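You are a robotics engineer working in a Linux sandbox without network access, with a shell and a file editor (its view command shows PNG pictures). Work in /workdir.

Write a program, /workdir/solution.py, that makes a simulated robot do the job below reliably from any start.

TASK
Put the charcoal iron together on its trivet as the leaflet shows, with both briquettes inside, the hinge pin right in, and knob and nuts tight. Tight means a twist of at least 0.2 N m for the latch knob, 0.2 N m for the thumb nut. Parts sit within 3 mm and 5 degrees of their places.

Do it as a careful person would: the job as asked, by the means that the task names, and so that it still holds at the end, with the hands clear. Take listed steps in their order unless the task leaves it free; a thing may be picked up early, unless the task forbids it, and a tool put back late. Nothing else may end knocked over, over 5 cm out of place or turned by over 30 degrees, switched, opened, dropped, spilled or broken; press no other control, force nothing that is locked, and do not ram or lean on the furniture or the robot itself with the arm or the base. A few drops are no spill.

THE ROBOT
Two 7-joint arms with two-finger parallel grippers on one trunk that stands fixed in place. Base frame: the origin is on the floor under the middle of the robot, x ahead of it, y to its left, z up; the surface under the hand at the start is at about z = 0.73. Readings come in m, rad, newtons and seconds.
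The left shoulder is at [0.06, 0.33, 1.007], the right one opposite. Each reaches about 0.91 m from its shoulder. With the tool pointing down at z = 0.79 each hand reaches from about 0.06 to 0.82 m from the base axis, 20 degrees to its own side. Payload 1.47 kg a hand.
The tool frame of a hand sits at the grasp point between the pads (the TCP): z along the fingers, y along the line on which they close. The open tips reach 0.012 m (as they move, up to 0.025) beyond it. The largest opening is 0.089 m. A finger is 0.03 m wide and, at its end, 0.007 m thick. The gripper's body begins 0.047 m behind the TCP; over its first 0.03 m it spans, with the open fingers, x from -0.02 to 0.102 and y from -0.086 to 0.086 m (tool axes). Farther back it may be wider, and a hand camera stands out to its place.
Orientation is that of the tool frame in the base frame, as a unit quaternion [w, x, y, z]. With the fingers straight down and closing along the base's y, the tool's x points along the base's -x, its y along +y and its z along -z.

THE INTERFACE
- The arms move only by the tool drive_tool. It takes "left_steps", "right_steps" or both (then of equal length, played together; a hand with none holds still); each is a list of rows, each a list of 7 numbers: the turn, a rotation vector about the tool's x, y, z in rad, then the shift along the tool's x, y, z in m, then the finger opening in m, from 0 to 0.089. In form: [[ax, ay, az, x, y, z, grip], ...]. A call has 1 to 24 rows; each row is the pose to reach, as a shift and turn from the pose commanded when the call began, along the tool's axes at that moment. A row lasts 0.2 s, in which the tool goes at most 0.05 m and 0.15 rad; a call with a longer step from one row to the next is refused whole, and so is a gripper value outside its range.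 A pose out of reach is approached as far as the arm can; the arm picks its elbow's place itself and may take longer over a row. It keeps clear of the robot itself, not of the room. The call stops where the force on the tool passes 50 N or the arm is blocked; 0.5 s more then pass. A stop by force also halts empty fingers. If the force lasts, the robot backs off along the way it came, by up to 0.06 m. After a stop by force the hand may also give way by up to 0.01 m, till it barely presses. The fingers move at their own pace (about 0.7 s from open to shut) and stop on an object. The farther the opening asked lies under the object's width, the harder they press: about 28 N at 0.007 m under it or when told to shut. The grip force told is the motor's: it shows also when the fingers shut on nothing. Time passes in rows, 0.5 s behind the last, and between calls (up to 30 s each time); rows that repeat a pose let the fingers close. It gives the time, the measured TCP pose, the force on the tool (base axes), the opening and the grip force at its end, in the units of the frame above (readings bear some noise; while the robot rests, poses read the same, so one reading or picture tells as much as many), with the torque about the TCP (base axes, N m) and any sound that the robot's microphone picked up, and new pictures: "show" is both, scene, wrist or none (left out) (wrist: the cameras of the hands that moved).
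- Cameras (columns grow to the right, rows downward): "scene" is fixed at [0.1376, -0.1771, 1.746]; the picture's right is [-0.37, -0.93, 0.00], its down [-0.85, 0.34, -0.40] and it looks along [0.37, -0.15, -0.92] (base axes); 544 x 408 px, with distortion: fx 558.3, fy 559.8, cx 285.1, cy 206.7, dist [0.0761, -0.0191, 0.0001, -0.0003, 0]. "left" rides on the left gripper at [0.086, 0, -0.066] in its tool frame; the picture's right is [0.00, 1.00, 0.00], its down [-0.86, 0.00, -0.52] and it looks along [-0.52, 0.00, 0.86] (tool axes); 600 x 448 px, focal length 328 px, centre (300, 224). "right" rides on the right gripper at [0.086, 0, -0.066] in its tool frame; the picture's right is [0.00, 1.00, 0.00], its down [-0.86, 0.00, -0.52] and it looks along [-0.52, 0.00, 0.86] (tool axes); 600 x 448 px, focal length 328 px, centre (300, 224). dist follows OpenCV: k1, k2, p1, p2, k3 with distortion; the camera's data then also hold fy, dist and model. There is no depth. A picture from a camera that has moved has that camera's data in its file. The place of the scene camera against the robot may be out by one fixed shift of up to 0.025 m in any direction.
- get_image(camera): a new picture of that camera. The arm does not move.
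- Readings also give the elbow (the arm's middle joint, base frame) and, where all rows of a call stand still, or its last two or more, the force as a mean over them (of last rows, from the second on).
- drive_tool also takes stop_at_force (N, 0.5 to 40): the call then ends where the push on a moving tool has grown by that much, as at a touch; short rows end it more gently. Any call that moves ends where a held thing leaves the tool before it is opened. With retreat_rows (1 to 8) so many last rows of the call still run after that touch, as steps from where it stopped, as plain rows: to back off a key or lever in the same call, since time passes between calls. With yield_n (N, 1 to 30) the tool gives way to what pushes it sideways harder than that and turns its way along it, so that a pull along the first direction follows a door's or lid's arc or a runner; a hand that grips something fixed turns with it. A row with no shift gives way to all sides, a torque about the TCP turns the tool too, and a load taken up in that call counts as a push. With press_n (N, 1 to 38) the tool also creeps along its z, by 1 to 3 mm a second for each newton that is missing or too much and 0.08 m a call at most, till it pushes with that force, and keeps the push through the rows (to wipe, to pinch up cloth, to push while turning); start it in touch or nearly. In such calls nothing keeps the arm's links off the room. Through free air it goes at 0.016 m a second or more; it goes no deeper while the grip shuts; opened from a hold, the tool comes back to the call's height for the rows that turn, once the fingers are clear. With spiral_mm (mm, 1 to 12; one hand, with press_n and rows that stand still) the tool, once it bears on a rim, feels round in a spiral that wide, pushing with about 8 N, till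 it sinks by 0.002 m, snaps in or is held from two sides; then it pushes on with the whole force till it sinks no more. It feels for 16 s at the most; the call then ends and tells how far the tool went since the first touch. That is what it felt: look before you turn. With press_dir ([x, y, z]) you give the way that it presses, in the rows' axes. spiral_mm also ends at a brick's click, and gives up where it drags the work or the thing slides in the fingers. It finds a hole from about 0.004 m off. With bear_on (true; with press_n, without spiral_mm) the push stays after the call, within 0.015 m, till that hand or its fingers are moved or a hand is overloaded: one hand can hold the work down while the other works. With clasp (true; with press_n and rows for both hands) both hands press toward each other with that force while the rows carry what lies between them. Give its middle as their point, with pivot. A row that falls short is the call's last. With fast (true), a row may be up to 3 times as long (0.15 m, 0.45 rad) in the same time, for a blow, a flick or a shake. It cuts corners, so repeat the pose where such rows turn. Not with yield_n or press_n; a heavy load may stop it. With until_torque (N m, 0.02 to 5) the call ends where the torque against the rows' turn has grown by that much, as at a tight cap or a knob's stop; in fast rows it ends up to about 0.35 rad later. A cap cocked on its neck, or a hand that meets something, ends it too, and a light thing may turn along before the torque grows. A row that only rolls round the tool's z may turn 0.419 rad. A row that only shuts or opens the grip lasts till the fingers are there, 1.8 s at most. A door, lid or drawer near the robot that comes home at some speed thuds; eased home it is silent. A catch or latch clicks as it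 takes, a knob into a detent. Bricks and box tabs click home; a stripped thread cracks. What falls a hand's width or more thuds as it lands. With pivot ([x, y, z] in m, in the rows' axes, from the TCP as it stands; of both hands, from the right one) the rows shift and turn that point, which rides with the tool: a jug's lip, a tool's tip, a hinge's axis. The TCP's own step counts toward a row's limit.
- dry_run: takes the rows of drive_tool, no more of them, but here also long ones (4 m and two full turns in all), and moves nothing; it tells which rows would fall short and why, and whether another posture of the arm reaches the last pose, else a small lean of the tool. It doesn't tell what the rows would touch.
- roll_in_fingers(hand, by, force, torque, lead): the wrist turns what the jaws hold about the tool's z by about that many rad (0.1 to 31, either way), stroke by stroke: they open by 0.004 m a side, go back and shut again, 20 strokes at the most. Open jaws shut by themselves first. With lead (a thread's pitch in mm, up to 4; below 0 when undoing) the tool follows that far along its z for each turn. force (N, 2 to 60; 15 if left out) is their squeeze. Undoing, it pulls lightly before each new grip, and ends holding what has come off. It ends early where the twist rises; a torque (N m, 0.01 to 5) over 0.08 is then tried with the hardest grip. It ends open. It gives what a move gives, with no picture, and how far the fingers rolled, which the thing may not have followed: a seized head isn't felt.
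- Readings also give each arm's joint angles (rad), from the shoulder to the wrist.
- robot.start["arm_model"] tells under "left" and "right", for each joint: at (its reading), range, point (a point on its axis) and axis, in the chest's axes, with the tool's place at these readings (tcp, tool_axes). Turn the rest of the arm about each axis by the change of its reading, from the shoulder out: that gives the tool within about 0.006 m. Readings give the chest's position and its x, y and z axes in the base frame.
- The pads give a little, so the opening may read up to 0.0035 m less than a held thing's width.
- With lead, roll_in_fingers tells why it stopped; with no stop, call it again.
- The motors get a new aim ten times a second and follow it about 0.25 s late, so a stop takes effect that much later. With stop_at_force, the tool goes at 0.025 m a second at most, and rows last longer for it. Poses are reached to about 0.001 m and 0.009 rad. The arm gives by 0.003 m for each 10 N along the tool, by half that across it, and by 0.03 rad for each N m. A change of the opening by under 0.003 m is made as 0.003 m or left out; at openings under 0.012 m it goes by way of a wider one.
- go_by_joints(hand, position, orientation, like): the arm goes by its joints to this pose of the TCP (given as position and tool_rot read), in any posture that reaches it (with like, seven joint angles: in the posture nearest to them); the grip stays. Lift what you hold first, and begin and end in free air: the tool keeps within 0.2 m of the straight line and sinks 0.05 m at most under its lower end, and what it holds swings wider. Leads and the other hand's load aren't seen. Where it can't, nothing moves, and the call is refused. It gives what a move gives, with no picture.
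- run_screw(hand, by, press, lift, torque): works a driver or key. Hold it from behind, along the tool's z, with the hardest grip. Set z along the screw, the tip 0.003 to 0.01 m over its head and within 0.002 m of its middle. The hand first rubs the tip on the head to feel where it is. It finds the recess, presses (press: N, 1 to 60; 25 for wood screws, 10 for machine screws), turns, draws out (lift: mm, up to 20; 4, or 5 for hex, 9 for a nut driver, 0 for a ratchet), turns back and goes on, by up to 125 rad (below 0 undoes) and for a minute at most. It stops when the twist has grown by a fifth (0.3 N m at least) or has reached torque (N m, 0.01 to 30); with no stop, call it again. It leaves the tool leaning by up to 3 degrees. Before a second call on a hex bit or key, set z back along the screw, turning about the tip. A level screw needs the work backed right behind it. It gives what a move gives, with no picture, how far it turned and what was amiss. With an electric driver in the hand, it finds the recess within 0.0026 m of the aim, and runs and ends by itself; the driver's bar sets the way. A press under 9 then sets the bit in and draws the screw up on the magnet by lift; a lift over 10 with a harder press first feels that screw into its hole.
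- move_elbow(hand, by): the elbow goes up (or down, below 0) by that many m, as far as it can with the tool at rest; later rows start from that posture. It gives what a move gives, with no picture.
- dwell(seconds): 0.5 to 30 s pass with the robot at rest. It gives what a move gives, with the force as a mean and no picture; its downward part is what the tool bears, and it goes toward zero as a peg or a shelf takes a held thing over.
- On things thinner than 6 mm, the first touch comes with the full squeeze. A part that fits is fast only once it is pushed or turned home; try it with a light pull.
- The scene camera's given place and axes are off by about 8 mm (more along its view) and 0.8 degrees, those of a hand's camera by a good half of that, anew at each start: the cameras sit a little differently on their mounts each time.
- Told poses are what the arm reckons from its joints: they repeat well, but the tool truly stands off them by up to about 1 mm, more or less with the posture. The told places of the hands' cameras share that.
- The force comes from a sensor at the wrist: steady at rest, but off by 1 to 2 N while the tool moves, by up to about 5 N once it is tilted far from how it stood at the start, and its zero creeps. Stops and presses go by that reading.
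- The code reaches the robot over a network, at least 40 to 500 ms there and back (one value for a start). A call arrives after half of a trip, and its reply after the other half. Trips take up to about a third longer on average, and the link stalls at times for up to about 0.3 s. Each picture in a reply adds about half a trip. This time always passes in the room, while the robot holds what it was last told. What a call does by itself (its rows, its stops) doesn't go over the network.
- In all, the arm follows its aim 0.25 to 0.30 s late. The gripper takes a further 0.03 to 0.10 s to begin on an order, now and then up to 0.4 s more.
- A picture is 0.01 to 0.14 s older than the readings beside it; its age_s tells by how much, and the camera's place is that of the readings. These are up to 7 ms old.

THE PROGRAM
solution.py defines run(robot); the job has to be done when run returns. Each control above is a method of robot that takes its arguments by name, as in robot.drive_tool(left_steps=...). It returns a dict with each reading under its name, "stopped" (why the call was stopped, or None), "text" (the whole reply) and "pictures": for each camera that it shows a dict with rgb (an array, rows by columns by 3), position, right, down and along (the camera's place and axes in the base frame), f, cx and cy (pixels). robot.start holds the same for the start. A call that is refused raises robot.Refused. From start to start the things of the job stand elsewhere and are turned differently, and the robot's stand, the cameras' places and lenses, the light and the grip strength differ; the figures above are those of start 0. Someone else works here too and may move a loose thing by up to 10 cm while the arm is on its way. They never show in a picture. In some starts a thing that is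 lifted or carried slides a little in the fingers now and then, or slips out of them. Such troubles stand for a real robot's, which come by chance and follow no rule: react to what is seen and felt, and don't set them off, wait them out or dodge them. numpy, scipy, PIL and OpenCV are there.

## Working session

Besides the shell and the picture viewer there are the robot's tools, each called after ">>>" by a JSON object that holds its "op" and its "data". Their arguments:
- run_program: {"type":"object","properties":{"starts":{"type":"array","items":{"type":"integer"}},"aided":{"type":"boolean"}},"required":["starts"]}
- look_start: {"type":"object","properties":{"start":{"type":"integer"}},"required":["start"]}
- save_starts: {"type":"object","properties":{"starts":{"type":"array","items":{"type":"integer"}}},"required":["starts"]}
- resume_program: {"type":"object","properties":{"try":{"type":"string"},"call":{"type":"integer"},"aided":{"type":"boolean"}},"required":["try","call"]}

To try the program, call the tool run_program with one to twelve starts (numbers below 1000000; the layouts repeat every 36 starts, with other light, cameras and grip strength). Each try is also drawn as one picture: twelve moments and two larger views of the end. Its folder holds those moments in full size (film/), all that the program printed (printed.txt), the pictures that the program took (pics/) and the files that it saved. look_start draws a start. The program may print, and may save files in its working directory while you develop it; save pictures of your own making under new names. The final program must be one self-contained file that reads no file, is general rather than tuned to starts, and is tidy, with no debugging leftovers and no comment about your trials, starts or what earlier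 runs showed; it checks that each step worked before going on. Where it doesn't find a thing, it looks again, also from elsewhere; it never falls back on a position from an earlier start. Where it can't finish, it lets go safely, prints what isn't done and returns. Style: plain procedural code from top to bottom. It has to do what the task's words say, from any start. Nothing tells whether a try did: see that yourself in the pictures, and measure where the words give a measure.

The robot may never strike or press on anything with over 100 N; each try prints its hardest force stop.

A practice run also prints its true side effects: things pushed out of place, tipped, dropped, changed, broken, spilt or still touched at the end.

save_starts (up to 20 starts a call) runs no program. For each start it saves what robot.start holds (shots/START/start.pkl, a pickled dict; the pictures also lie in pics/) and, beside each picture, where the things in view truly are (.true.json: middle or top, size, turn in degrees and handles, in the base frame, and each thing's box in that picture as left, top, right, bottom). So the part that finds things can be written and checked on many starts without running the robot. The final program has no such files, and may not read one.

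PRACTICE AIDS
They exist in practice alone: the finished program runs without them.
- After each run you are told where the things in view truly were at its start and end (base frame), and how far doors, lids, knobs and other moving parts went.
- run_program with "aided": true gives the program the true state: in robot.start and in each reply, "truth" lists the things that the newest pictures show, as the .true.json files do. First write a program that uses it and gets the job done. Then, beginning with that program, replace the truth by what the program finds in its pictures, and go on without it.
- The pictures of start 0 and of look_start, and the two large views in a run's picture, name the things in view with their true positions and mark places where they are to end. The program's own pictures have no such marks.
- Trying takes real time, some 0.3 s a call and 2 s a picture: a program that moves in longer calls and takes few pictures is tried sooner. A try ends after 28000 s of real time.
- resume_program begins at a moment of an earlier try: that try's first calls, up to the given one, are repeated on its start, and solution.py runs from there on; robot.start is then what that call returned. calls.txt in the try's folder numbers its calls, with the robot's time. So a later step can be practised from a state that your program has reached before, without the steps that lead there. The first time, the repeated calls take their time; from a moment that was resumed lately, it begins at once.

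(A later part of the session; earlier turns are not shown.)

```bash
cd /workdir && cat src/6_finding.py
```

```text
# ------------------------------------------------------------------ finding the parts

# For each kind: how many there are, the turn after which it looks the same, and the tilts in which it may also lie.
PROPPED = [(x, y, 0) for x in (-24, -12, 0, 12, 24) for y in (-18, -9, 0, 9, 18) if 0 < abs(x) / 12 + abs(y) / 9 < 3]
ON_ITS_SIDE, ON_ITS_HEAD = (0, 90, 0), (0, 180, 0)
KINDS = {
    'body': (1, 360, []),
    'board': (1, 360, []),
    'lid': (1, 360, PROPPED + [(side * tilt, 0, 0) for tilt in (45, 100, 116) for side in (1, -1)]),
    'grate': (1, 360, PROPPED + [(side * tilt, 0, 0) for tilt in (45, 120, 136) for side in (1, -1)] + [(0, 150, 0), (0, -150, 0)]),
    'handle': (1, 180, [(0, 9, 0), (0, 20, 0), (20, 0, 0), (90, 0, 0)]),
    'briquette': (2, 60, [(0, 20, 0), (0, 70, 0), ON_ITS_SIDE]),
    'pillar': (2, 1, [(0, 72, 0), ON_ITS_SIDE]),
    'knob': (1, 60, [(0, 25, 0), (0, 62, 0), ON_ITS_SIDE, (0, 118, 0)]),
    'pin': (1, 360, [(0, -14, 0), (0, 14, 0), (0, -90, 0)]),
    'nut': (2, 1, [(0, 25, 0), (0, 50, 0), ON_ITS_SIDE, (0, 155, 0), ON_ITS_HEAD]),
}
PERCHES = {'body': (12, 69), 'grate': (11,), 'lid': (LID_TOP,), 'handle': (26,)}
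WORKSPACE = (180, -760), (880, 200)
TRIVET_TOP, BOARD_TOP = 17.0, 8.0
SURE, LIKELY, POSSIBLE, FAINT = 0.58, 0.43, 0.35, 0.18


def thing_named(name):
    return next(thing for thing in STATE['things'] if thing['name'] == name)


@functools.cache
def radius_of(name):
    return length(SHAPES[name]['points'] - middle_of(name, np.eye(4))).max()


def floors_for(name):
    return [STATE['table'] + rise for rise in ([TRIVET_TOP] if name == 'body' else [0] if radius_of(name) > 75 else [0, BOARD_TOP])]


def resting(name, tilt, floor):
    """The pose of a part that lies so tilted on a floor, with its middle over the origin."""
    points = apply(turned(*tilt), SHAPES[name]['points'])
    return moved(*-points.mean(axis=0)[:2], floor - min(points[:, 2].min(), 0)) @ turned(*tilt)


def shows(view, name, pose):
    return in_frame(view, pixels_of(view, middle_of(name, in_camera(view, pose))), -30)


def settled(name, pose, views):
    """A tilted part's pose, shifted along the line of sight till it touches the table or the board, if it nearly does."""
    points = apply(pose, SHAPES[name]['points'])
    gaps = points[:, 2] - STATE['table']
    for board in (thing['pose'] for thing in known() if thing['name'] == 'board'):
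        gaps = gaps - BOARD_TOP * (abs(apply(inverse(board), points)[:, :2]) < (63, 73)).all(axis=1)
    if abs(gaps.min()) > 5.5:
        return pose
    sight = np.mean([eye_of(view) for view in views], axis=0) - points.mean(axis=0)
    return fit(name, moved(*-gaps.min() * sight / sight[2]) @ pose, views, (0.7, 0.7, 0.05, 1, 1, 1), sweeps=(0.7,))


def refined(name, pose, views, doubt=1.5):
    """Fit a part freely and as resting on a floor; the resting fit holds unless the free one is clearly better."""
    views = [view for view in views if shows(view, name, pose)]
    if not views:
        return pose, 0.0
    sway = min(120 / radius_of(name), 6) if tilt_of(pose) < 1 else 5
    pose = fit(name, pose, views, (doubt, doubt, 2, sway, sway, 1.5 * doubt + sway))
    score = support(name, pose, views)
    middle = middle_of(name, pose)
    level = min((moved(*middle[:2]) @ turned(z=heading(pose[:3, 0])) @ resting(name, (0, 0, 0), floor) for floor in floors_for(name)),
                key=lambda level: abs(middle_of(name, level)[2] - middle[2]))
    if tilt_of(pose) < min(360 / radius_of(name), 18) and abs(middle_of(name, level)[2] - middle[2]) < 4:
        rested = fit(name, level, views, (0.7, 0.7, 0.2, 0.01, 0.01, 0.5 * sway), sweeps=(0.7,))
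    else:
        rested = settled(name, pose, views) if tilt_of(pose) > 18 else pose
    if support(name, rested, views) > 0.85 * score:
        pose = rested
    if KINDS[name][1] == 1 and 10 < tilt_of(pose) < 170:
        pose = pose @ turned(z=heading(-pose[2, :2]))
    sunken = name != 'body' and apply(pose, SHAPES[name]['points'])[:, 2].min() < STATE['table'] - 3
    return pose, score * (0.5 if sunken or not colour_suits(name, pose, views) else 1.0)


def candidates(name, views, volumes, tilt, floors, taken=(), sectors=0):
    """Fits of a part so tilted at the likeliest places, or else the likeliest one for each of some sectors of its turn."""
    count, period, _ = KINDS[name]
    volume = volumes[int(radius_of(name) > 50)]
    turns = np.arange(0, 360 if tilt[1] % 180 or tilt[0] else period, np.degrees(2 * volume['cell'] / radius_of(name)))
    poses = [pose for sector in np.array_split(turns, np.clip(len(turns) // 4, 1, sectors or 1))
             for pose in likely_poses(volume, name, [(resting(name, tilt, floor), sector) for floor in floors],
                                      1 if sectors else count + (2 if any(tilt) else 4), taken)]
    fits = [refined(name, pose, views, doubt) for pose in poses for doubt in ((1.5, 4) if volume['past'] else (1.5,))]
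    return [dict(name=name, pose=pose, score=score) for pose, score in fits]


def points_of(thing):
    return apply(thing['pose'], SHAPES[thing['name']]['points'])


def overlap(one, other):
    """Whether much of one thing would lie inside the other."""
    points = apply(inverse(other['pose']), points_of(one))
    return (distance_to(SHAPES[other['name']], (2 * points + points.mean(axis=0)) / 3) < 0).mean() > 0.2


def known():
    return [thing for thing in STATE['things'] if not thing.get('lost') and thing is not STATE['held']]


def lacking(name):
    return KINDS[name][0] - sum(thing['name'] == name and not thing.get('lost') for thing in STATE['things'])


def block_views(views, kinds=('body', 'lid')):
    """Let the things of these kinds, at least the large ones, hide from the views what lies behind them."""
    blockers = [(SHAPES[thing['name']], thing['pose']) for thing in known() if thing['name'] in kinds]
    return [dict(view, blockers=view['blockers'] + blockers) for view in views]


def count_as_lost(thing, reason):
    """Give the part up for now, and trust finds at its place less from now on."""
    thing['lost'] = True
    STATE['doubted'].append((thing['name'], middle_of(thing['name'], thing['pose'])))
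    raise Setback(reason)


def outline_of(points):
    return cv2.convexHull(np.float32(points[:, :2]))


def astray(point):
    """How far a point lies outside the area over which the parts were spread; below 0 inside it."""
    return -cv2.pointPolygonTest(STATE['area'], tuple(point[:2]), True)


def credit(thing):
    """A find's score, less for each time that its place has proved wrong and for lying far outside."""
    middle = middle_of(thing['name'], thing['pose'])
    doubts = sum(name == thing['name'] and length(spot - middle) < 15 for name, spot in STATE['doubted'])
    return thing['score'] * 0.8 ** (doubts + (astray(middle) > 50))


def has_room(thing):
    return not any(overlap(thing, other) for other in known())


def adopt(found, least):
    """Add the best of the things found to those known, as far as they are lacking and there is room for them."""
    for thing in sorted(found, key=credit, reverse=True):
        if lacking(thing['name']) and credit(thing) > least * STATE['clarity'] and has_room(thing):
            lost = [other for other in STATE['things'] if other.get('lost') and other['name'] == thing['name']]
            if lost:
                lost[0].update(thing, lost=False, upset=True)
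            else:
                STATE['things'].append(thing)


def finds(views, volumes, names, any_way, floors=None):
    """Candidates for the lacking things of these kinds, standing upright or lying in any way, on the table or on other floors."""
    taken = [] if floors else [points_of(thing)[:, :2] for thing in known() if thing['name'] not in ('board', 'trivet')]
    return [thing for name in names if lacking(name) for tilt in [(0, 0, 0)] + KINDS[name][2] * any_way
            for thing in candidates(name, block_views(views), volumes, tilt, floors or floors_for(name), taken)]


def check_loose(views):
    for thing in known():
        showing = [view for view in views if shows(view, thing['name'], thing['pose'])]
        if thing['name'] in GRIPS and not thing.get('placed') and len(showing) > 2:
            pose, score = refined(thing['name'], thing['pose'], block_views(showing))
            thing.update(dict(lost=True) if score < 0.55 * thing['score'] else dict(pose=pose))


def find_anywhere(views):
    """Search the table and then the tops of things till the lacking parts are found for sure; returns all finds."""
    found, searches = [], [(WORKSPACE, (), False, None), (WORKSPACE, STATE['first views'], True, None), (WORKSPACE, (), True, None)]
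    covered = ('body', 'grate') if any(thing['name'] == 'lid' and thing.get('placed') for thing in known()) else ()
    for thing in known():
        if thing['name'] in PERCHES and thing['name'] not in covered:
            spots = points_of(thing)[:, :2]
            floors = [thing['pose'][2, 3] + rise for rise in PERCHES[thing['name']]]
            searches.append(((spots.min(axis=0) - 50, spots.max(axis=0) + 50), (), True, floors))
    for corners, earlier, any_way, floors in searches:
        if any(map(lacking, GRIPS)):
            found += finds(views, edge_volumes(views, *corners, earlier), GRIPS, any_way, floors)
            adopt(found, SURE)
    found += [thing for name in filter(lacking, GRIPS) for thing in second_looks(name, found, block_views(views))]
    adopt(found, SURE)
    return found


def second_looks(name, found, views):
    """Thorough fits of a part where it was last missed and at the spots of its best finds."""
    suspects = [dict(name=name, pose=moved(*spot - middle_of(name, np.eye(4)))) for kind, spot in STATE['doubted'] if kind == name][-3:]
    limit, spots, fits = len(suspects) + 3, [], []
    suspects += [thing for thing in sorted(found, key=credit, reverse=True) if thing['name'] == name and has_room(thing)]
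    for thing in suspects:
        spot, showing = middle_of(name, thing['pose']), [view for view in views if shows(view, name, thing['pose'])]
        if len(spots) < limit and showing and all(length(spot - other) > 20 for other in spots):
            spots.append(spot)
            fits += ways_of_lying(thing, sorted(showing, key=lambda view: length(eye_of(view) - spot))[:8])[:1]
    return fits


def end_for_end(name, pose):
    return pose @ moved(z=2 * GRIPS[name]['at'][2]) @ turned(x=180)


def ways_of_lying(thing, views):
    """Fits of a part on its spot, tilted and turned in every way and also end for end; the best comes first."""
    def ranked(found):
        found = [other for other in found if length(middle_of(name, other['pose']) - spot) < 20
                 and not any(overlap(other, third) for third in known() if third is not thing and third['name'] != 'board')]
        return sorted(found, key=lambda other: -evidence(name, other['pose'], views))

    name, spot, lowest = thing['name'], middle_of(thing['name'], thing['pose']), points_of(thing)[:, 2].min()
    volumes = [dict(volume, eyes=np.array([eye_of(view) - spot for view in views]))
               for volume in edge_volumes(views, spot[:2] - radius_of(name) - 14, spot[:2] + radius_of(name) + 14)]
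    floors = floors_for(name) + ([lowest] if lowest > STATE['table'] + 14 else [])
    found = ranked([other for tilt in [(0, 0, 0)] + KINDS[name][2]
                    for other in candidates(name, views, volumes, tilt, floors, sectors=8 if radius_of(name) < 50 else 3)])
    flipped = [refined(name, end_for_end(name, other['pose']), views) for other in found[:3] if name in ('nut', 'knob')]
    return ranked(found[:1] + [dict(name=name, pose=pose, score=score) for pose, score in flipped])


def table_side(volume, beyond):
    """The y of the table's right edge: the first long line along x past the things on it."""
    lines = -volume_level(volume, STATE['table'])[0][100:-100, 100:-100].mean(axis=1)
    ys = volume['low'][1] + volume['cell'] * np.arange(len(lines))
    peaks = (lines > np.roll(lines, 1)) & (lines >= np.roll(lines, -1)) & (lines > 0.6 * lines[ys < beyond].max()) & (ys < beyond)
    return ys[peaks].max()


def find_body(views):
    STATE['table colour'] = np.median(np.vstack([view['rgb'][:280:4, ::4].reshape(-1, 3) for view in views]), axis=0)
    floors = STATE['table'] + TRIVET_TOP + np.arange(-16, 17, 8)
    adopt(candidates('body', views, edge_volumes(views, *WORKSPACE), (0, 0, 0), floors), LIKELY)


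def take_stock(views):
    """Learn the table and what lies on it round the iron's body."""
    body = thing_named('body')
    STATE.update(table=body['pose'][2, 3] - TRIVET_TOP, clarity=min(body['score'], 1.0))
    STATE['things'].append(dict(name='trivet', pose=body['pose']))
    volumes = edge_volumes(views, *WORKSPACE)
    for names, least in ((list(KINDS)[:5], SURE), (['lid', 'pin'], LIKELY), (GRIPS, SURE)):
        adopt(finds(views, volumes, names, False), least)
    STATE['area'] = outline_of(np.vstack([points_of(thing) for thing in known()]))
    adopt(finds(views, volumes, GRIPS, True), SURE)
    STATE['side'] = table_side(volumes[0], min(points_of(thing)[:, 1].mean() for thing in known()) - 8)
```

```bash
cd /workdir && cat src/7_paths.py
```

```text
# ------------------------------------------------------------------ getting about

OVERHANG, WRIST_ROOM, HOUSING_ROOM, ELBOW_ROOM, MAP_CELL = 7.0, 66.0, 38.0, 155.0, 5
HOME, USUAL_POSTURE = (420, -130, 1060), [0.5, 0.0, 0.0, 1.5, 0.0, 1.5, 0.0]


@functools.cache
def hand_hull(shut, wide):
    """The room that the hand takes while its fingers close from one opening to another."""
    tip, inner, outer = finger_reach(shut), shut / 2, wide / 2
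    links = [block((-19, 19), (inner, outer + out), [tip - back]) for back, out in ((85, 42), (58, 34), (32, 16))]
    knuckle = [block((-7, 7), (inner, y), [z]) for y, z in ((50, -95), (51 + 0.45 * wide, -35 - 0.25 * wide), (outer + 26, tip - 50))]
    finger = [block((-16, 16), (inner, outer + 7), (tip - 37, tip)), block((-8, 8), (inner, outer + 14), (tip - 45, tip - 10)),
              np.vstack(links), np.vstack(knuckle)]
    stalk = np.vstack([block((25, 50), (-9, 9), [-150]), block((74, 98), (-9, 9), [-76])])
    return shape_of([apply(turned(z=side), piece) for side in (0, 180) for piece in finger]
                    + [block((-20, 20), (-55, 55), (-77, -47)), block((-38, 38), (-55, 55), (-150, -77)),
                       lathe([(48, -290), (48, -150)], 8), block((72, 109), (-13, 13), (-92, -50)), stalk], 7)


def elbow_of(tool, up):
    """Where the elbow stands if it is lifted toward this direction, and the way in which it then stands out."""
    reach = reach_of(tool)
    along = np.clip((UPPER_ARM ** 2 - FOREARM ** 2 + reach @ reach) / (2 * length(reach)), -UPPER_ARM, UPPER_ARM)
    lift = up - up @ unit(reach) * unit(reach)
    return STATE['shoulder'] + along * unit(reach) + np.sqrt(UPPER_ARM ** 2 - along ** 2) * unit(lift), lift


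def wall_gap(tool, hull):
    """How far the hand, the wrist and the motor housing beside it keep from the wall that stands next to the table."""
    wrist, along = apply(tool, WRIST), tool[:3, 2]
    bend = unit(np.cross(along, elbow_of(tool, UP)[0] - STATE['shoulder'] - reach_of(tool)))
    housing = wrist[1] + WRIST_OFFSET * np.cross(bend, along)[1] - 60 * abs(bend[1])
    return min(apply(tool, hull['points'])[:, 1].min() + OVERHANG, wrist[1] - WRIST_ROOM, housing - HOUSING_ROOM) - STATE['side']


def elbow_gap(tool):
    """How far the elbow keeps from the wall when it stands in the plane of the shoulder and the tool's axis."""
    elbow, lift = elbow_of(tool, -tool[:3, 2])
    return elbow[1] - ELBOW_ROOM - STATE['side'] if lift[2] > 0.25 else -np.inf


def wrist_bend(tool):
    """Degrees by which the tool is bent down from the forearm while the elbow is up; near 0 the arm swings about."""
    forearm = unit(STATE['shoulder'] + reach_of(tool) - elbow_of(tool, UP)[0])
    downward = np.cross(unit(np.cross(UP, reach_of(tool))), forearm)
    return heading((tool[:3, 2] @ forearm, tool[:3, 2] @ downward))


def crowding(pose, shape, ignored=()):
    """A cost for how near a shape comes to the things known; endless where it would touch one."""
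    points, cost = apply(pose, shape['points']), 0.0
    for thing in known():
        beyond = length(points - middle_of(thing['name'], thing['pose'])) - radius_of(thing['name'])
        if beyond.min() < 50 and all(thing is not other for other in ignored):
            near = apply(inverse(thing['pose']), points[beyond < max(beyond.min(), 0) + 8])
            gaps = np.array([distance_to(SHAPES[thing['name']], near).min(), distance_to(shape, apply(inverse(pose), points_of(thing))).min()])
            if gaps.min() < 1:
                return np.inf
            cost += (np.maximum(7 - gaps, 0) ** 2).sum() / 20
    return cost


def strain(tool, hull):
    """A cost for an awkward tool pose, endless where it can't be taken; the camera should stay over ground that is known."""
    reach, roll, tilt, elbow = length(reach_of(tool)), abs(wrist_roll(tool)), 180 - tilt_of(tool), elbow_gap(tool)
    if not LEAST_REACH < reach < MOST_REACH or roll > 158 or tilt > 63 or elbow < 0:
        return np.inf
    if wall_gap(tool, hull) < 0 or apply(tool, hull['points'])[:, 2].min() < STATE['table'] + 1:
        return np.inf
    nearly = np.maximum([(reach - MOST_REACH + 21) / 8, (LEAST_REACH + 40 - reach) / 20, (40 - elbow) / 20, (25 - wrist_bend(tool)) / 12], 0)
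    return nearly.sum() + 0.015 * max(astray(apply(tool, (102, 0, -66))), 0) + (roll / 130) ** 4 + 0.02 * tilt


def cheapest(options, further):
    """Of (cost, option) pairs, the option that is cheapest once its further cost is added; None if none will do."""
    least, best = np.inf, None
    for cost, option in sorted(options, key=lambda pair: pair[0]):
        if cost >= least:
            break
        cost += further(option)
        if cost < least:
            least, best = cost, option
    return best


def within_bounds(tool, margin=0.0):
    """The pose, shifted as far as the arm's reach and the wall demand."""
    inward = unit((STATE['shoulder'] - tool[:3, 3]) * (1, 1, 0))
    for _ in range(200):
        reach = length(reach_of(tool))
        if LEAST_REACH <= reach <= MOST_REACH:
            break
        tool = moved(*inward * np.sign(reach - LEAST_REACH)) @ tool
    return moved(y=max(margin - wall_gap(tool, hand_hull(0, round(max(opening(), STATE['width'])))), 0)) @ tool


def ground():
    """A map of the height to keep: clear of the things known, and of any loose part wherever it may stand."""
    low, high = np.array(WORKSPACE)
    floor = STATE['table'] + (ROD_TOP if loose('lid') or lacking('lid') else 80)
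    heights = np.full((high - low)[::-1] // MAP_CELL, floor, np.float32)
    pieces = [apply(thing['pose'], corners) for thing in STATE['things'] if thing is not STATE['held'] for corners in SHAPES[thing['name']]['corners']]
    for corners in sorted(pieces, key=lambda corners: corners[:, 2].max()):
        cv2.fillConvexPoly(heights, cv2.convexHull(np.int32((corners[:, :2] - low) / MAP_CELL)), float(max(corners[:, 2].max(), floor)))
    return cv2.dilate(heights, cv2.getStructuringElement(cv2.MORPH_ELLIPSE, (11, 11))) + 15


def least_height(tool, heights):
    """The lowest z at which the hand and what it holds pass over the map."""
    points = hand_hull(0, round(max(opening(), STATE['width'])))['points']
    if STATE['held']:
        points = np.vstack([points, apply(STATE['hold'], SHAPES[STATE['held']['name']]['points'])])
    points = apply(tool, points)
    columns, rows = np.clip((points[:, :2] - WORKSPACE[0]) // MAP_CELL, 0, np.array(heights.shape[::-1]) - 1).astype(int).T
    return tool[2, 3] + (heights[rows, columns] - points[:, 2]).max()


def aloft(tool):
    return moved(z=max(least_height(tool, ground()) - tool[2, 3], 0)) @ tool


def sweep(start, goal):
    """Poses on a straight line along which the tool's axis takes the shortest way and the wrist rolls the way that its range allows."""
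    leans = [unit(np.cross(tool[:3, 2], UP)) * (180 - tilt_of(tool)) for tool in (start, goal)]
    first, last = (yaw_of(turned(*-lean) @ tool) for lean, tool in zip(leans, (start, goal)))
    swing = wrap(heading(apply(goal, WRIST) - STATE['shoulder']) - heading(apply(start, WRIST) - STATE['shoulder']))
    swing += wrist_roll(goal) - wrist_roll(start)
    swing += wrap(last - first - swing)
    way, change = goal[:3, 3] - start[:3, 3], leans[1] - leans[0]
    shares = np.linspace(0, 1, int(max(length(way) / 22, np.hypot(swing, length(change)) / 7)) + 2)
    return [within_bounds(pose_of(start[:3, 3] + share * way, leans[0] + share * change) @ pointing_down((0, 0, 0), first + share * swing), 6)
            for share in shares]


def elbow_swing():
    """How far the elbow stands out to the right of the upright plane through shoulder and wrist."""
    outward = unit(np.cross(apply(tool_pose(), WRIST) - STATE['shoulder'], UP))
    return (1000 * np.array(STATE['reply']['right_elbow']) - STATE['shoulder']) @ outward


def mind_elbow():
    """Lift the elbow if it has swung out near the wall; returns how many rows it is safe to go."""
    def room():
        return 1000 * STATE['reply']['right_elbow'][1] - STATE['side'] - ELBOW_ROOM

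    if elbow_swing() > (40 if room() < 40 else 100):
        call('move_elbow', hand='right', by=0.2)
        track(STATE['aim'], False)
    return int(np.clip(room() / 16, 2, 20 if tilt_of(tool_pose()) > 145 else 5))


def wrist_flipped():
    """Whether the wrist has turned over, as it may after the tool has lain in line with the forearm."""
    return abs(STATE['reply']['right_joint angles'][4]) > 1.75 and tilt_of(tool_pose()) > 145


def restore_posture():
    """Take the arm with its empty hand back to its usual posture, high up and far from the wall."""
    shift((HOME[2] - STATE['aim'][2, 3]) * UP)
    shift(HOME - STATE['aim'][:3, 3])
    call('go_by_joints', hand='right', position=[value / 1000 for value in HOME], orientation=[0.0, 1.0, 0.0, 0.0], like=USUAL_POSTURE)
    STATE['aim'] = tool_pose()


def way_over(goal, width):
    """Rows that rise over what stands between and end above the pose; the fingers take the opening once they have risen."""
    before, STATE['width'] = STATE['width'], width
    poses, heights = sweep(STATE['aim'], goal), ground()
    least = [least_height(pose, heights) for pose in poses]
    zs = [max(pose[2, 3], *least[max(k - 1, 0):k + 2]) for k, pose in enumerate(poses)]
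    way = [moved(z=min(max(zs[:k + 1]), max(zs[k:])) - pose[2, 3]) @ pose for k, pose in enumerate(poses)]
    STATE['width'] = before
    return ([(pose, before) for pose in line(STATE['aim'], way[0], 30)]
            + [(within_bounds(pose, 6), width) for start, end in zip(way, way[1:]) for pose in line(start, end, 30)])


def travel(goal, width=None):
    """Go to the pose over the top of everything, then come down to it ready to stop at a touch."""
    width = STATE['width'] if width is None else width
    rows, restored = way_over(goal, width), False
    while rows:
        count = mind_elbow()
        part, rows = [(pose, rows[0][1]) for pose in line(STATE['aim'], rows[0][0], 45)] + rows[1:count], rows[count:]
        drive(*zip(*part))
        if wrist_flipped() and not STATE['held'] and not restored:
            restore_posture()
            rows, restored = way_over(goal, width), True
    goal = within_bounds(goal, 6)
    if STATE['aim'][2, 3] > goal[2, 3] + 1 and feel(goal, 7):
        STATE['bumps'].append(goal[:2, 3])
        shift(30 * UP)
        raise Setback('the hand met something on its way down')


def park_left_arm():
    change = inverse(tool_pose('left')) @ moved(350, 350, 1100) @ pose_of(turn=turn_of(tool_pose('left')))
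    call('drive_tool', left_steps=[row_of(between(np.eye(4), change, k / 16), 89) for k in range(1, 17)])


def look_from(pose, width):
    """A picture from the pose, or from as near to it as the hand gets."""
    try:
        travel(pose, width)
    except Setback as setback:
        print(f'looking round: {setback}')
    return take_view()


def scan(xs, ys):
    """Pictures from over a grid of places, at changing finger openings; straight down where that doesn't fold the arm."""
    views = []
    for row, y in enumerate(ys):
        for x in xs[::(-1) ** row]:
            pose = pointing_down((x, y, STATE['table'] + 240), 180, -min((x - 300) / 4, 31))
            views.append(look_from(pose, (89, 60, 30)[len(views) % 3]))
    return views


def survey():
    """Calibrate the camera and find the iron's body and the parts round it."""
    park_left_arm()
    views = scan((360, 460, 600), (-460, -290, -120, 50))
    find_mount(views)
    find_body(views)
    if lacking('body'):
        views += scan((390, 530), (-30, -200, -380))
        find_body(views)
    if lacking('body'):
        raise Setback("the iron's body isn't to be seen")
    near = [look_from(pointing_down(apply(thing_named('body')['pose'], (88, 0, 183)), yaw), 40) for yaw in (270, 180, 90)]
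    calibrate_mount(views + near, known(), sweeps=())
    take_stock(views)
    STATE['first views'] = views
    if any(map(lacking, GRIPS)):
        search()


def search():
    """Look for the lacking parts round where they were last, then over the whole table from two other grids, content with ever less.

    If they show nowhere, the best of the faint finds is taken, to be judged from close by.
    """
    x, y, _ = middle_of('body', thing_named('body')['pose'])
    grids = [(x + np.array([-120, -10, 110]) + dx, y + np.array([-220, -70, 80, 230]) + dy, least)
             for dx, dy, least in ((0, 0, LIKELY), (-45, 70, POSSIBLE))]
    for thing in [thing for thing in STATE['things'] if thing.get('lost')][:1]:
        grids.insert(0, (thing['pose'][0, 3] + np.array([-100, 10]), thing['pose'][1, 3] + np.array([-80, 0, 80]), SURE))
    views, found = [], []
    for xs, ys, least in grids:
        views = views[-6:] + scan(fitted_into(xs, 350, x + 130), fitted_into(ys, STATE['side'] + 110, y + 300))
        check_loose(views)
        found += find_anywhere(views)
        adopt(found, least)
        if not any(map(lacking, GRIPS)):
            return
    adopt([thing for thing in found if astray(middle_of(thing['name'], thing['pose'])) < 50], FAINT)


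def fitted_into(values, low, high):
    return np.linspace(min(max(values[0], low), high - 80), max(min(values[-1], high), low + 80), len(values))


def loose(name):
    return [thing for thing in known() if thing['name'] == name and not thing.get('placed')]
```

```bash
cd /workdir && cat src/8_grips.py
```

```text
# ------------------------------------------------------------------ taking parts up and setting them down

# at: the spot between the pads; flank: another one, for a part that has fallen over; depths: how far the tips may go past it;
# wide: the opening on the way to it; turns and leans: of the tool against the part, with which it can go straight into its place;
# spare: turns that only do for setting it down; rolls: sideways tilts that the closing pads undo; skews: those that stay;
# sway: the tilt from which it rights itself when let go; weight: in N, where that matters;
# plain: the support that it shows from close by, where other things may look like it.
GRIPS = {
    'grate': dict(at=(-6.6, 0, 36), flank=(-6.6, 33, 8), depths=(10, 8, 6, 3), width=5, wide=24,
                  turns=(0, 180), leans=(-26, 10), rolls=(7, 14), weight=4, plain=0.4),
    'briquette': dict(at=(0, 0, 28), depths=(7, 5, 3), width=34, wide=50,
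                      turns=range(30, 360, 60), leans=(-5, 5), spare=range(0, 360, 60), sway=14),
    'lid': dict(at=(75.9, 0, 21), flank=(75.9, 33, 5), depths=(7, 5, 3), width=11, wide=30,
                turns=(0, 180), leans=(-17, 9), rolls=(6, 12), weight=8),
    'pin': dict(at=(-21, 0, 0), depths=(5.5, 3.5, 1.5), width=17, wide=34,
                turns=(180,), leans=(-5, 5), spare=(0,), rolls=(15,), sway=7),
    'knob': dict(at=(0, 0, 10), depths=(7, 5, 3), width=24, wide=40,
                 turns=range(30, 360, 60), leans=(-3.5, 3.5), spare=range(0, 360, 60), sway=28),
    'pillar': dict(at=(0, 0, 46), depths=(10, 8, 6, 3), width=17, wide=34, turns=range(0, 360, 15), leans=(-26, 26)),
    'handle': dict(at=(0, 0, 13), flank=(0, 0, 13), depths=(6, 4, 2, 0.5, -1.5), width=28, wide=36,
                   turns=(0, 180), leans=(-17, 17), rolls=(9,), skews=(17, 24, 29)),
    'nut': dict(at=(0, 0, 9), depths=(6, 4, 2, 0), width=26, wide=40, turns=range(0, 360, 15), leans=(-3.5, 3.5), sway=28, plain=0.52),
}
LEANS = [0, 180] + [side * lean for lean in (8, 16, 25, 35, 45, 60, 75, 90, 125, 135, 145, 162) for side in (-1, 1)]


def ready_to_place(name, hold):
    """Whether a part that lies so in the fingers can go into its place without a new grip."""
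    grip = GRIPS[name]
    lean = -np.degrees(np.arctan2(hold[0, 2], -hold[2, 2]))
    square = any(abs(wrap(yaw_of(inverse(hold)) - turn)) < 8 for turn in grip['turns'])
    aside, _, beyond = apply(hold, grip['at']) - finger_reach(grip['width']) * UP
    return square and grip['leans'][0] <= lean <= grip['leans'][1] and abs(hold[1, 2]) < 0.1 and abs(aside) < 4.5 and beyond < 6


def landing(name, hold):
    """How a part that is so held can be left on the table, upright or else on its side or its head.

    Returns a cost, the pose in which to let it go and the pose in which it will come to rest.
    """
    grip, options, closing = GRIPS[name], [(np.inf, None, None)], hold[1, :3]
    if abs(closing[2]) > 0.8:
        tilts, most_drop = [(0 * closing, np.array([off, 0, 0])) for off in (-44, -37, -30, 30, 37, 44)], 9
    else:
        sides, sway = [0] + [90, -90] * (ON_ITS_SIDE in KINDS[name][2]) + [180] * (ON_ITS_HEAD in KINDS[name][2]), grip.get('sway', 0)
        tilts = [(side * closing, off * closing) for side in sides for off in range(-sway, sway + 1, 7) if abs(side) != 90 or abs(off) < 15]
        most_drop = 6 if sway else 4
    for side, off in tilts:
        pose = resting(name, side + off, STATE['table'])
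        tool = pose @ inverse(hold)
        drop = max(STATE['table'] + 2 - apply(tool, hand_hull(grip['width'], grip['wide'])['points'])[:, 2].min(), 0)
        if tilt_of(tool) > 118 and drop < most_drop:
            foot = min(apply(pose, SHAPES[name]['points']), key=lambda point: point[2])
            middle = middle_of(name, moved(*foot) @ turned(*-off) @ moved(*-foot) @ pose)
            cost = length(side) / 9 + 0.1 * length(off) + 0.5 * drop + 0.02 * (180 - tilt_of(tool))
            options.append((cost, moved(z=drop) @ pose, moved(*middle[:2]) @ resting(name, side, STATE['table'])))
    return min(options, key=lambda option: option[0])


def spun_like(name, pose, model):
    """Of the poses in which the part looks the same, the one nearest to the model pose."""
    period = KINDS[name][1]
    return pose @ turned(z=period * round(heading((inverse(pose) @ model)[:3, 0]) / period))


def tried_on(thing):
    """The tool poses that have been tried on a part where it lies now."""
    return [tool for spot, tool in STATE['tried'] if length(spot - middle_of(thing['name'], thing['pose'])) < 8]


def failures(tool, tried):
    return sum(length(turn_of(tool @ inverse(other))) < 25 for other in tried)


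def grip_options(thing, tried):
    """The grips that point more down than sideways and lead somewhere, as (cost, tool pose, hold)."""
    name, grip, options = thing['name'], GRIPS[thing['name']], []
    flips = [np.eye(4)] + [moved(z=2 * middle_of(name, np.eye(4))[2]) @ turned(x=180)] * (name in ('pillar', 'briquette', 'handle'))
    rolls = [(0, 0)] + [(side * roll, 0) for roll in grip.get('rolls', ()) for side in (1, -1)]
    rolls += [(0, side * skew) for skew in grip.get('skews', ()) for side in (1, -1)]
    offsets = [(0.4 * (grip['depths'][0] - depth) + 0.1 * abs(aside), aside, moved(aside, 0, depth - finger_reach(grip['width'])))
               for depth in grip['depths'] for aside in (0, -6, 6, -11, 11)]
    sites = [moved(*grip['at'])] + [moved(*np.multiply(grip['flank'], (1, side, 1))) @ turned(x=-90 * side) for side in (1, -1) if 'flank' in grip]
    for site, lean, turn, (roll, skew) in itertools.product(sites, LEANS, (*grip['turns'], *grip.get('spare', ())), rolls):
        held = site @ pointing_down((0, 0, 0), turn, lean) @ turned(x=skew)
        for frame in [thing['pose'] @ flip @ held @ turned(x=roll) for flip in flips]:
            if frame[2, 2] < -0.45:
                ready, detour = ready_to_place(name, inverse(held)), 5 + landing(name, inverse(held @ moved(z=-finger_reach(0))))[0]
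                awkward = 0.06 * abs(lean) + 0.2 * abs(roll + skew) + 4 * failures(frame, tried)
                options += [(cost + awkward + (0 if ready and not aside else detour), frame @ offset, inverse(held @ offset))
                            for cost, aside, offset in offsets]
    return options


def access(tool, hull, ignored):
    """A cost for bringing the hand down along its axis to this pose."""
    cost = (strain(tool, hull) + strain(tool @ moved(z=-90), hull)) / 2
    for back in (0, 40, 90):
        cost += crowding(tool @ moved(z=-back), hull, ignored) if cost < np.inf else 0
    return cost


def plan_grip(thing, tried=(), ignored=()):
    """The best grip: the tool's pose, its opening on the way and the part's pose in it once it is held."""
    def further(plan):
        cost = access(plan['tool'], hand_hull(grip['width'], plan['wide']), [thing, *ignored])
        return cost if cost == np.inf or ready_to_place(thing['name'], plan['hold']) else cost + landing(thing['name'], plan['hold'])[0]

    grip = GRIPS[thing['name']]
    return cheapest([(cost + extra, dict(tool=tool, wide=wide, hold=hold)) for cost, tool, hold in grip_options(thing, tried)
                     for extra, wide in ((0, grip['wide']), (4, grip['width'] + 7))], further)


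def in_the_way(thing):
    """The loose parts that would have to be moved aside for a grip on this one, or else for a push."""
    movable = [other for name in GRIPS for other in loose(name) if other is not thing]
    plan = plan_grip(thing, ignored=movable)
    if not plan:
        near = [other for other in movable if distance_to(SHAPES[other['name']], apply(inverse(other['pose']), points_of(thing))).min() < 40]
        return near if near and not plan_shove(thing, ()) else []
    hull = hand_hull(GRIPS[thing['name']]['width'], plan['wide'])
    return [other for other in movable if access(plan['tool'], hull, [third for third in known() if third is not other]) == np.inf]


def shove_options(thing, way):
    """The shifts this way that would bring a part into the open, with their costs."""
    middle, options = points_of(thing).mean(axis=0), []
    others = np.vstack([points_of(other) for other in known() if other is not thing])
    cost = 6 * abs(np.cross(way, UP) @ thing['pose'][:3, 2])
    for distance in range(10, 131, 10):
        end = middle + distance * way
        cost += 0.4 + crowding(moved(*distance * way + 2 * UP) @ thing['pose'], SHAPES[thing['name']], [thing]) / 10
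        room = min(length((others - end)[:, :2]).min() - radius_of(thing['name']), end[1] - STATE['side'] - 50)
        safe = end[1] > min(middle[1] - 1, STATE['side'] + 70) and astray(end) < max(astray(middle) + 30, 0)
        if safe and cost < np.inf and distance % 30 == 10 and distance > 10:
            options.append((cost + 0.3 * max(45 - room, 0) + 0.1 * max(astray(end) + 50, 0), distance * way))
    return options


def plan_shove(thing, tried):
    """The best way to push a part that can't be gripped into the open with shut fingers: the tool's pose and its shift."""
    def further(plan):
        cost = access(plan['tool'], hull, [thing])
        for share in (0.4, 0.7, 1.0):
            tool = moved(*share * plan['shove']) @ plan['tool']
            cost += strain(tool, hull) / 3 + crowding(tool, hull, [thing]) if cost < np.inf else 0
        return cost

    hull, points, options = hand_hull(0, 0), points_of(thing), []
    floor = max(points[:, 2].min(), STATE['table'])
    for angle in range(0, 360, 20) if floor < STATE['table'] + 12 else ():
        way, across = turned(z=angle)[:3, :2].T
        shoves = shove_options(thing, way)
        for turn, lean, roll, aside in itertools.product((90, 180, 270), (0, -20, 20, -40, 40), (0, -18, 18, -33, 33), (0, -9, 9)):
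            tool = pointing_down(points.mean(axis=0) + aside * across, angle + turn, lean) @ turned(x=roll) @ moved(z=-finger_reach(0))
            hand = apply(tool, hull['points'])
            low = hand[:, 2] < hand[:, 2].min() + np.ptp(points[:, 2])
            if hull['points'][low, 2].min() > -40:
                tool = moved(*((points @ way).min() - (hand[low] @ way).max() - 4) * way + (floor - hand[:, 2].min()) * UP) @ tool
                awkward = 0.04 * (abs(lean) + abs(roll)) + 0.1 * abs(aside) + 4 * failures(tool, tried)
                options += [(cost + awkward + 0.4 * rise, dict(tool=moved(z=rise) @ tool, wide=0, shove=shove))
                            for cost, shove in shoves for rise in (3, 11)]
    return cheapest(options, further)


def sight(thing, views):
    """Fit a loose part afresh; it counts as lost if the newest picture should show it there and doesn't."""
    name, views = thing['name'], block_views(views, ('body', *GRIPS))
    pose, _ = refined(name, thing['pose'], views, 2.5)
    in_sight = len(sighted(SHAPES[name], views[-1], in_camera(views[-1], thing['pose']))[0]) > 25
    if in_sight and (support(name, pose, views[-1:]) < 0.3 * thing['score'] or not colour_suits(name, pose, views[-1:])):
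        count_as_lost(thing, "it isn't where it was")
    thing['pose'] = spun_like(name, pose, thing['pose'])


def reconsider(thing, views):
    """Unless the part plainly stands as at first, try every way in which it may lie; it counts as lost if none fits."""
    name, views = thing['name'], block_views(views, ('body', *GRIPS))
    score = support(name, thing['pose'], views)
    if thing.get('upset') or tilt_of(thing['pose']) > 1 or score < 0.5 * STATE['clarity']:
        for rival in ways_of_lying(thing, views)[:1]:
            if evidence(name, rival['pose'], views) > 1.06 * max(evidence(name, thing['pose'], views), 0) + 4:
                thing['pose'], score = spun_like(name, rival['pose'], thing['pose']), rival['score']
        if score < GRIPS[name].get('plain', 0.25) * STATE['clarity']:
            count_as_lost(thing, 'what lies there is something else')


def approach(thing):
    """Bring the fingers down at a part, looking at it on the way; returns the plan that they follow."""
    earlier, tried, views = STATE['tried'], tried_on(thing), []
    for leeway in (4, 4, 7, 10):
        plan = plan_grip(thing, tried) or plan_shove(thing, tried)
        if not plan:
            count_as_lost(thing, 'there is no way to get at it')
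        in_part = inverse(thing['pose']) @ plan['tool']
        STATE['tried'] = earlier + [(middle_of(thing['name'], thing['pose']), plan['tool'])]
        lookouts = [aloft(plan['tool'] @ moved(y=side * np.sign(plan['tool'][1, 1] + 1e-6), z=-115)) for side in (50, -50)]
        travel(min(lookouts, key=lambda pose: round(strain(pose, hand_hull(0, plan['wide'])) / 2, 0)), plan['wide'])
        views.append(take_view())
        sight(thing, views)
        travel(thing['pose'] @ in_part @ moved(z=-90))
        views.append(take_view())
        sight(thing, views)
        reconsider(thing, views[-4:])
        change = inverse(plan['tool']) @ thing['pose'] @ in_part
        if length(change[:3, 3]) < leeway and length(turn_of(change)) < leeway + 1:
            break
    else:
        raise Setback("it can't be made out")
    short = feel(within_bounds(thing['pose'] @ in_part @ moved(z=-40)), 4)
    if not short:
        views.append(take_view())
        sight(thing, views)
        move(within_bounds(thing['pose'] @ in_part @ moved(z=-32)))
        short = feel(thing['pose'] @ in_part, 3, 3)
    if short > 3:
        back_off(45)
        raise Setback('the hand met something')
    if short:
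        back_off(1)
    return dict(plan, tool=thing['pose'] @ in_part)


def push_clear(thing, plan):
    gone = 1 - feel(moved(*plan['shove']) @ STATE['aim'], 4, 3) / length(plan['shove'])
    shift(-4 * unit(plan['shove']))
    back_off(45)
    thing.update(lost=True, pose=moved(*gone * plan['shove']) @ thing['pose'])


def pick_up(thing, plan):
    grip = GRIPS[thing['name']]
    if 0.35 < abs(plan['hold'][1, 2]) < 0.6:
        feel(STATE['aim'] @ moved(z=3), 2, 0.6)
    error = (inverse(tool_pose()) @ plan['tool'])[:3, 3]
    if not -4 < set_grip(0) - grip['width'] < 6.5:
        let_go(plan['wide'], 45)
        raise Setback("the fingers didn't close on it")
    hold = moved(error[0], 0, error[2]) @ plan['hold']
    STATE.update(held=thing, hold=hold, gripped=hold, pinch=grip['width'], tried=[])
    thing['upset'] = True
    if feel(within_bounds(moved(z=20) @ STATE['aim']), 6 + grip.get('weight', 0)) > 8:
        let_go(plan['wide'], 45)
        raise Setback("it doesn't lift")


def back_off(distance):
    move(within_bounds(STATE['aim'] @ moved(z=-distance)), step=15)


def let_go(width, distance):
    if STATE['held']:
        STATE['held']['pose'] = tool_pose() @ STATE['hold']
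    STATE['held'] = None
    set_grip(width)
    back_off(distance)


def measure_hold(views):
    """See how the held part lies in the fingers, and return by how much that has changed.

    The part is taken to have slid, or a nut to be upside down, only if the pictures clearly say so.
    """
    name, views = STATE['held']['name'], [dict(view, tool=np.eye(4), blockers=()) for view in views]
    firm = fit(name, STATE['gripped'], views, (0.6, 0.15, 0.15, 0.05, 0.25, 0.15))
    slid = max((fit(name, STATE['hold'], views, (2 * k, 0.2, 2 * k, 0.1, 4 * k, 0.3)) for k in (1, 2.5)),
               key=lambda hold: support(name, hold, views))
    if support(name, slid, views) > 1.12 * support(name, firm, views) + 0.03:
        STATE['gripped'] = firm = slid
    if name == 'nut':
        flipped = fit(name, end_for_end(name, firm), views, (2, 0.2, 2, 0.1, 4, 0.3))
        if evidence(name, flipped, views) > evidence(name, firm, views) + 12:
            STATE['gripped'] = firm = flipped
    change, STATE['hold'] = apply(firm, SHAPES[name]['points']) - apply(STATE['hold'], SHAPES[name]['points']), firm
    return length(change).max()


def set_down():
    """Leave the held part on a free spot of the table, upright if it can be."""
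    part, name = STATE['held'], STATE['held']['name']
    hull, area = hand_hull(GRIPS[name]['width'], GRIPS[name]['wide']), STATE['area'][:, 0]
    others, options = np.vstack([points_of(thing)[:, :2] for thing in STATE['things'] if thing is not part] + STATE['bumps']), []
    _, release, rest = landing(name, STATE['hold'])
    if release is None:
        raise Setback("it can't be set down")
    for x, y in itertools.product(*(np.arange(low, high, 25) for low, high in zip(area.min(axis=0), area.max(axis=0)))):
        room = length(others - (x, y)).min() - radius_of(name) * (0.6 if name in ('lid', 'grate') else 1)
        inside, spot = -astray((x, y)), [(x, y, STATE['table'] + 4)]
        if room > 12 and inside > 10 and all(distance_to(SHAPES[thing['name']], apply(inverse(thing['pose']), spot)) > 0 for thing in known()):
            cost = 0.05 * max(60 - room, 0) + 0.05 * max(50 - inside, 0) + 0.002 * length(STATE['aim'][:2, 3] - (x, y))
            cost += 0.02 * max(abs(length(STATE['shoulder'][:2] - (x, y)) - 470) - 110, 0)
            options += [(cost, moved(x, y) @ turned(z=turn)) for turn in range(0, 360, 30)]

    def further(place):
        tool = place @ release @ inverse(STATE['hold'])
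        righting = pointing_down(middle_of(name, place @ rest) + 10 * UP, heading((place @ rest)[:3, 2]), -55) @ moved(z=-22)
        regrip = righting if tilt_of(rest) > 45 else tool
        cost = (strain(tool, hull) + strain(regrip, hull) + strain(regrip @ moved(z=-90), hull)) / 3 + max(50 - wall_gap(tool, hull), 0) / 10
        for pose in (tool, tool @ moved(z=-45), moved(z=40) @ tool, regrip):
            cost += crowding(pose, hull) if cost < np.inf else 0
        return cost + crowding(place @ release, SHAPES[name]) if cost < np.inf else cost

    place = cheapest(options, further)
    if place is None:
        raise Setback('there is no room to set it down')
    tool = place @ release @ inverse(STATE['hold'])
    travel(moved(z=12) @ tool)
    feel(moved(z=-6) @ tool, 2, 1)
    shift(0.5 * UP)
    let_go(GRIPS[name]['wide'], 45)
    part['pose'] = place @ rest


def next_to_move(name):
    """A part of this kind that can be gripped, else one that is in its way, else any of this kind."""
    if lacking(name):
        search()
    wanted = sorted(loose(name), key=lambda thing: len(tried_on(thing)))
    if not wanted:
        raise Setback("it isn't to be seen")
    return next(filter(plan_grip, itertools.chain(wanted, (other for thing in wanted for other in in_the_way(thing)))), wanted[0])


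def fetch(name):
    """Get a part of this kind into the fingers, lying so that it can go into its place."""
    for _ in range(8):
        if not STATE['held']:
            thing = next_to_move(name)
            plan = approach(thing)
            if 'shove' in plan:
                push_clear(thing, plan)
                continue
            pick_up(thing, plan)
        measure_hold([take_view()])
        if STATE['held']['name'] == name and ready_to_place(name, STATE['hold']) and not wrist_flipped():
            return
        set_down()
    raise Setback("it won't lie straight in the fingers")
```

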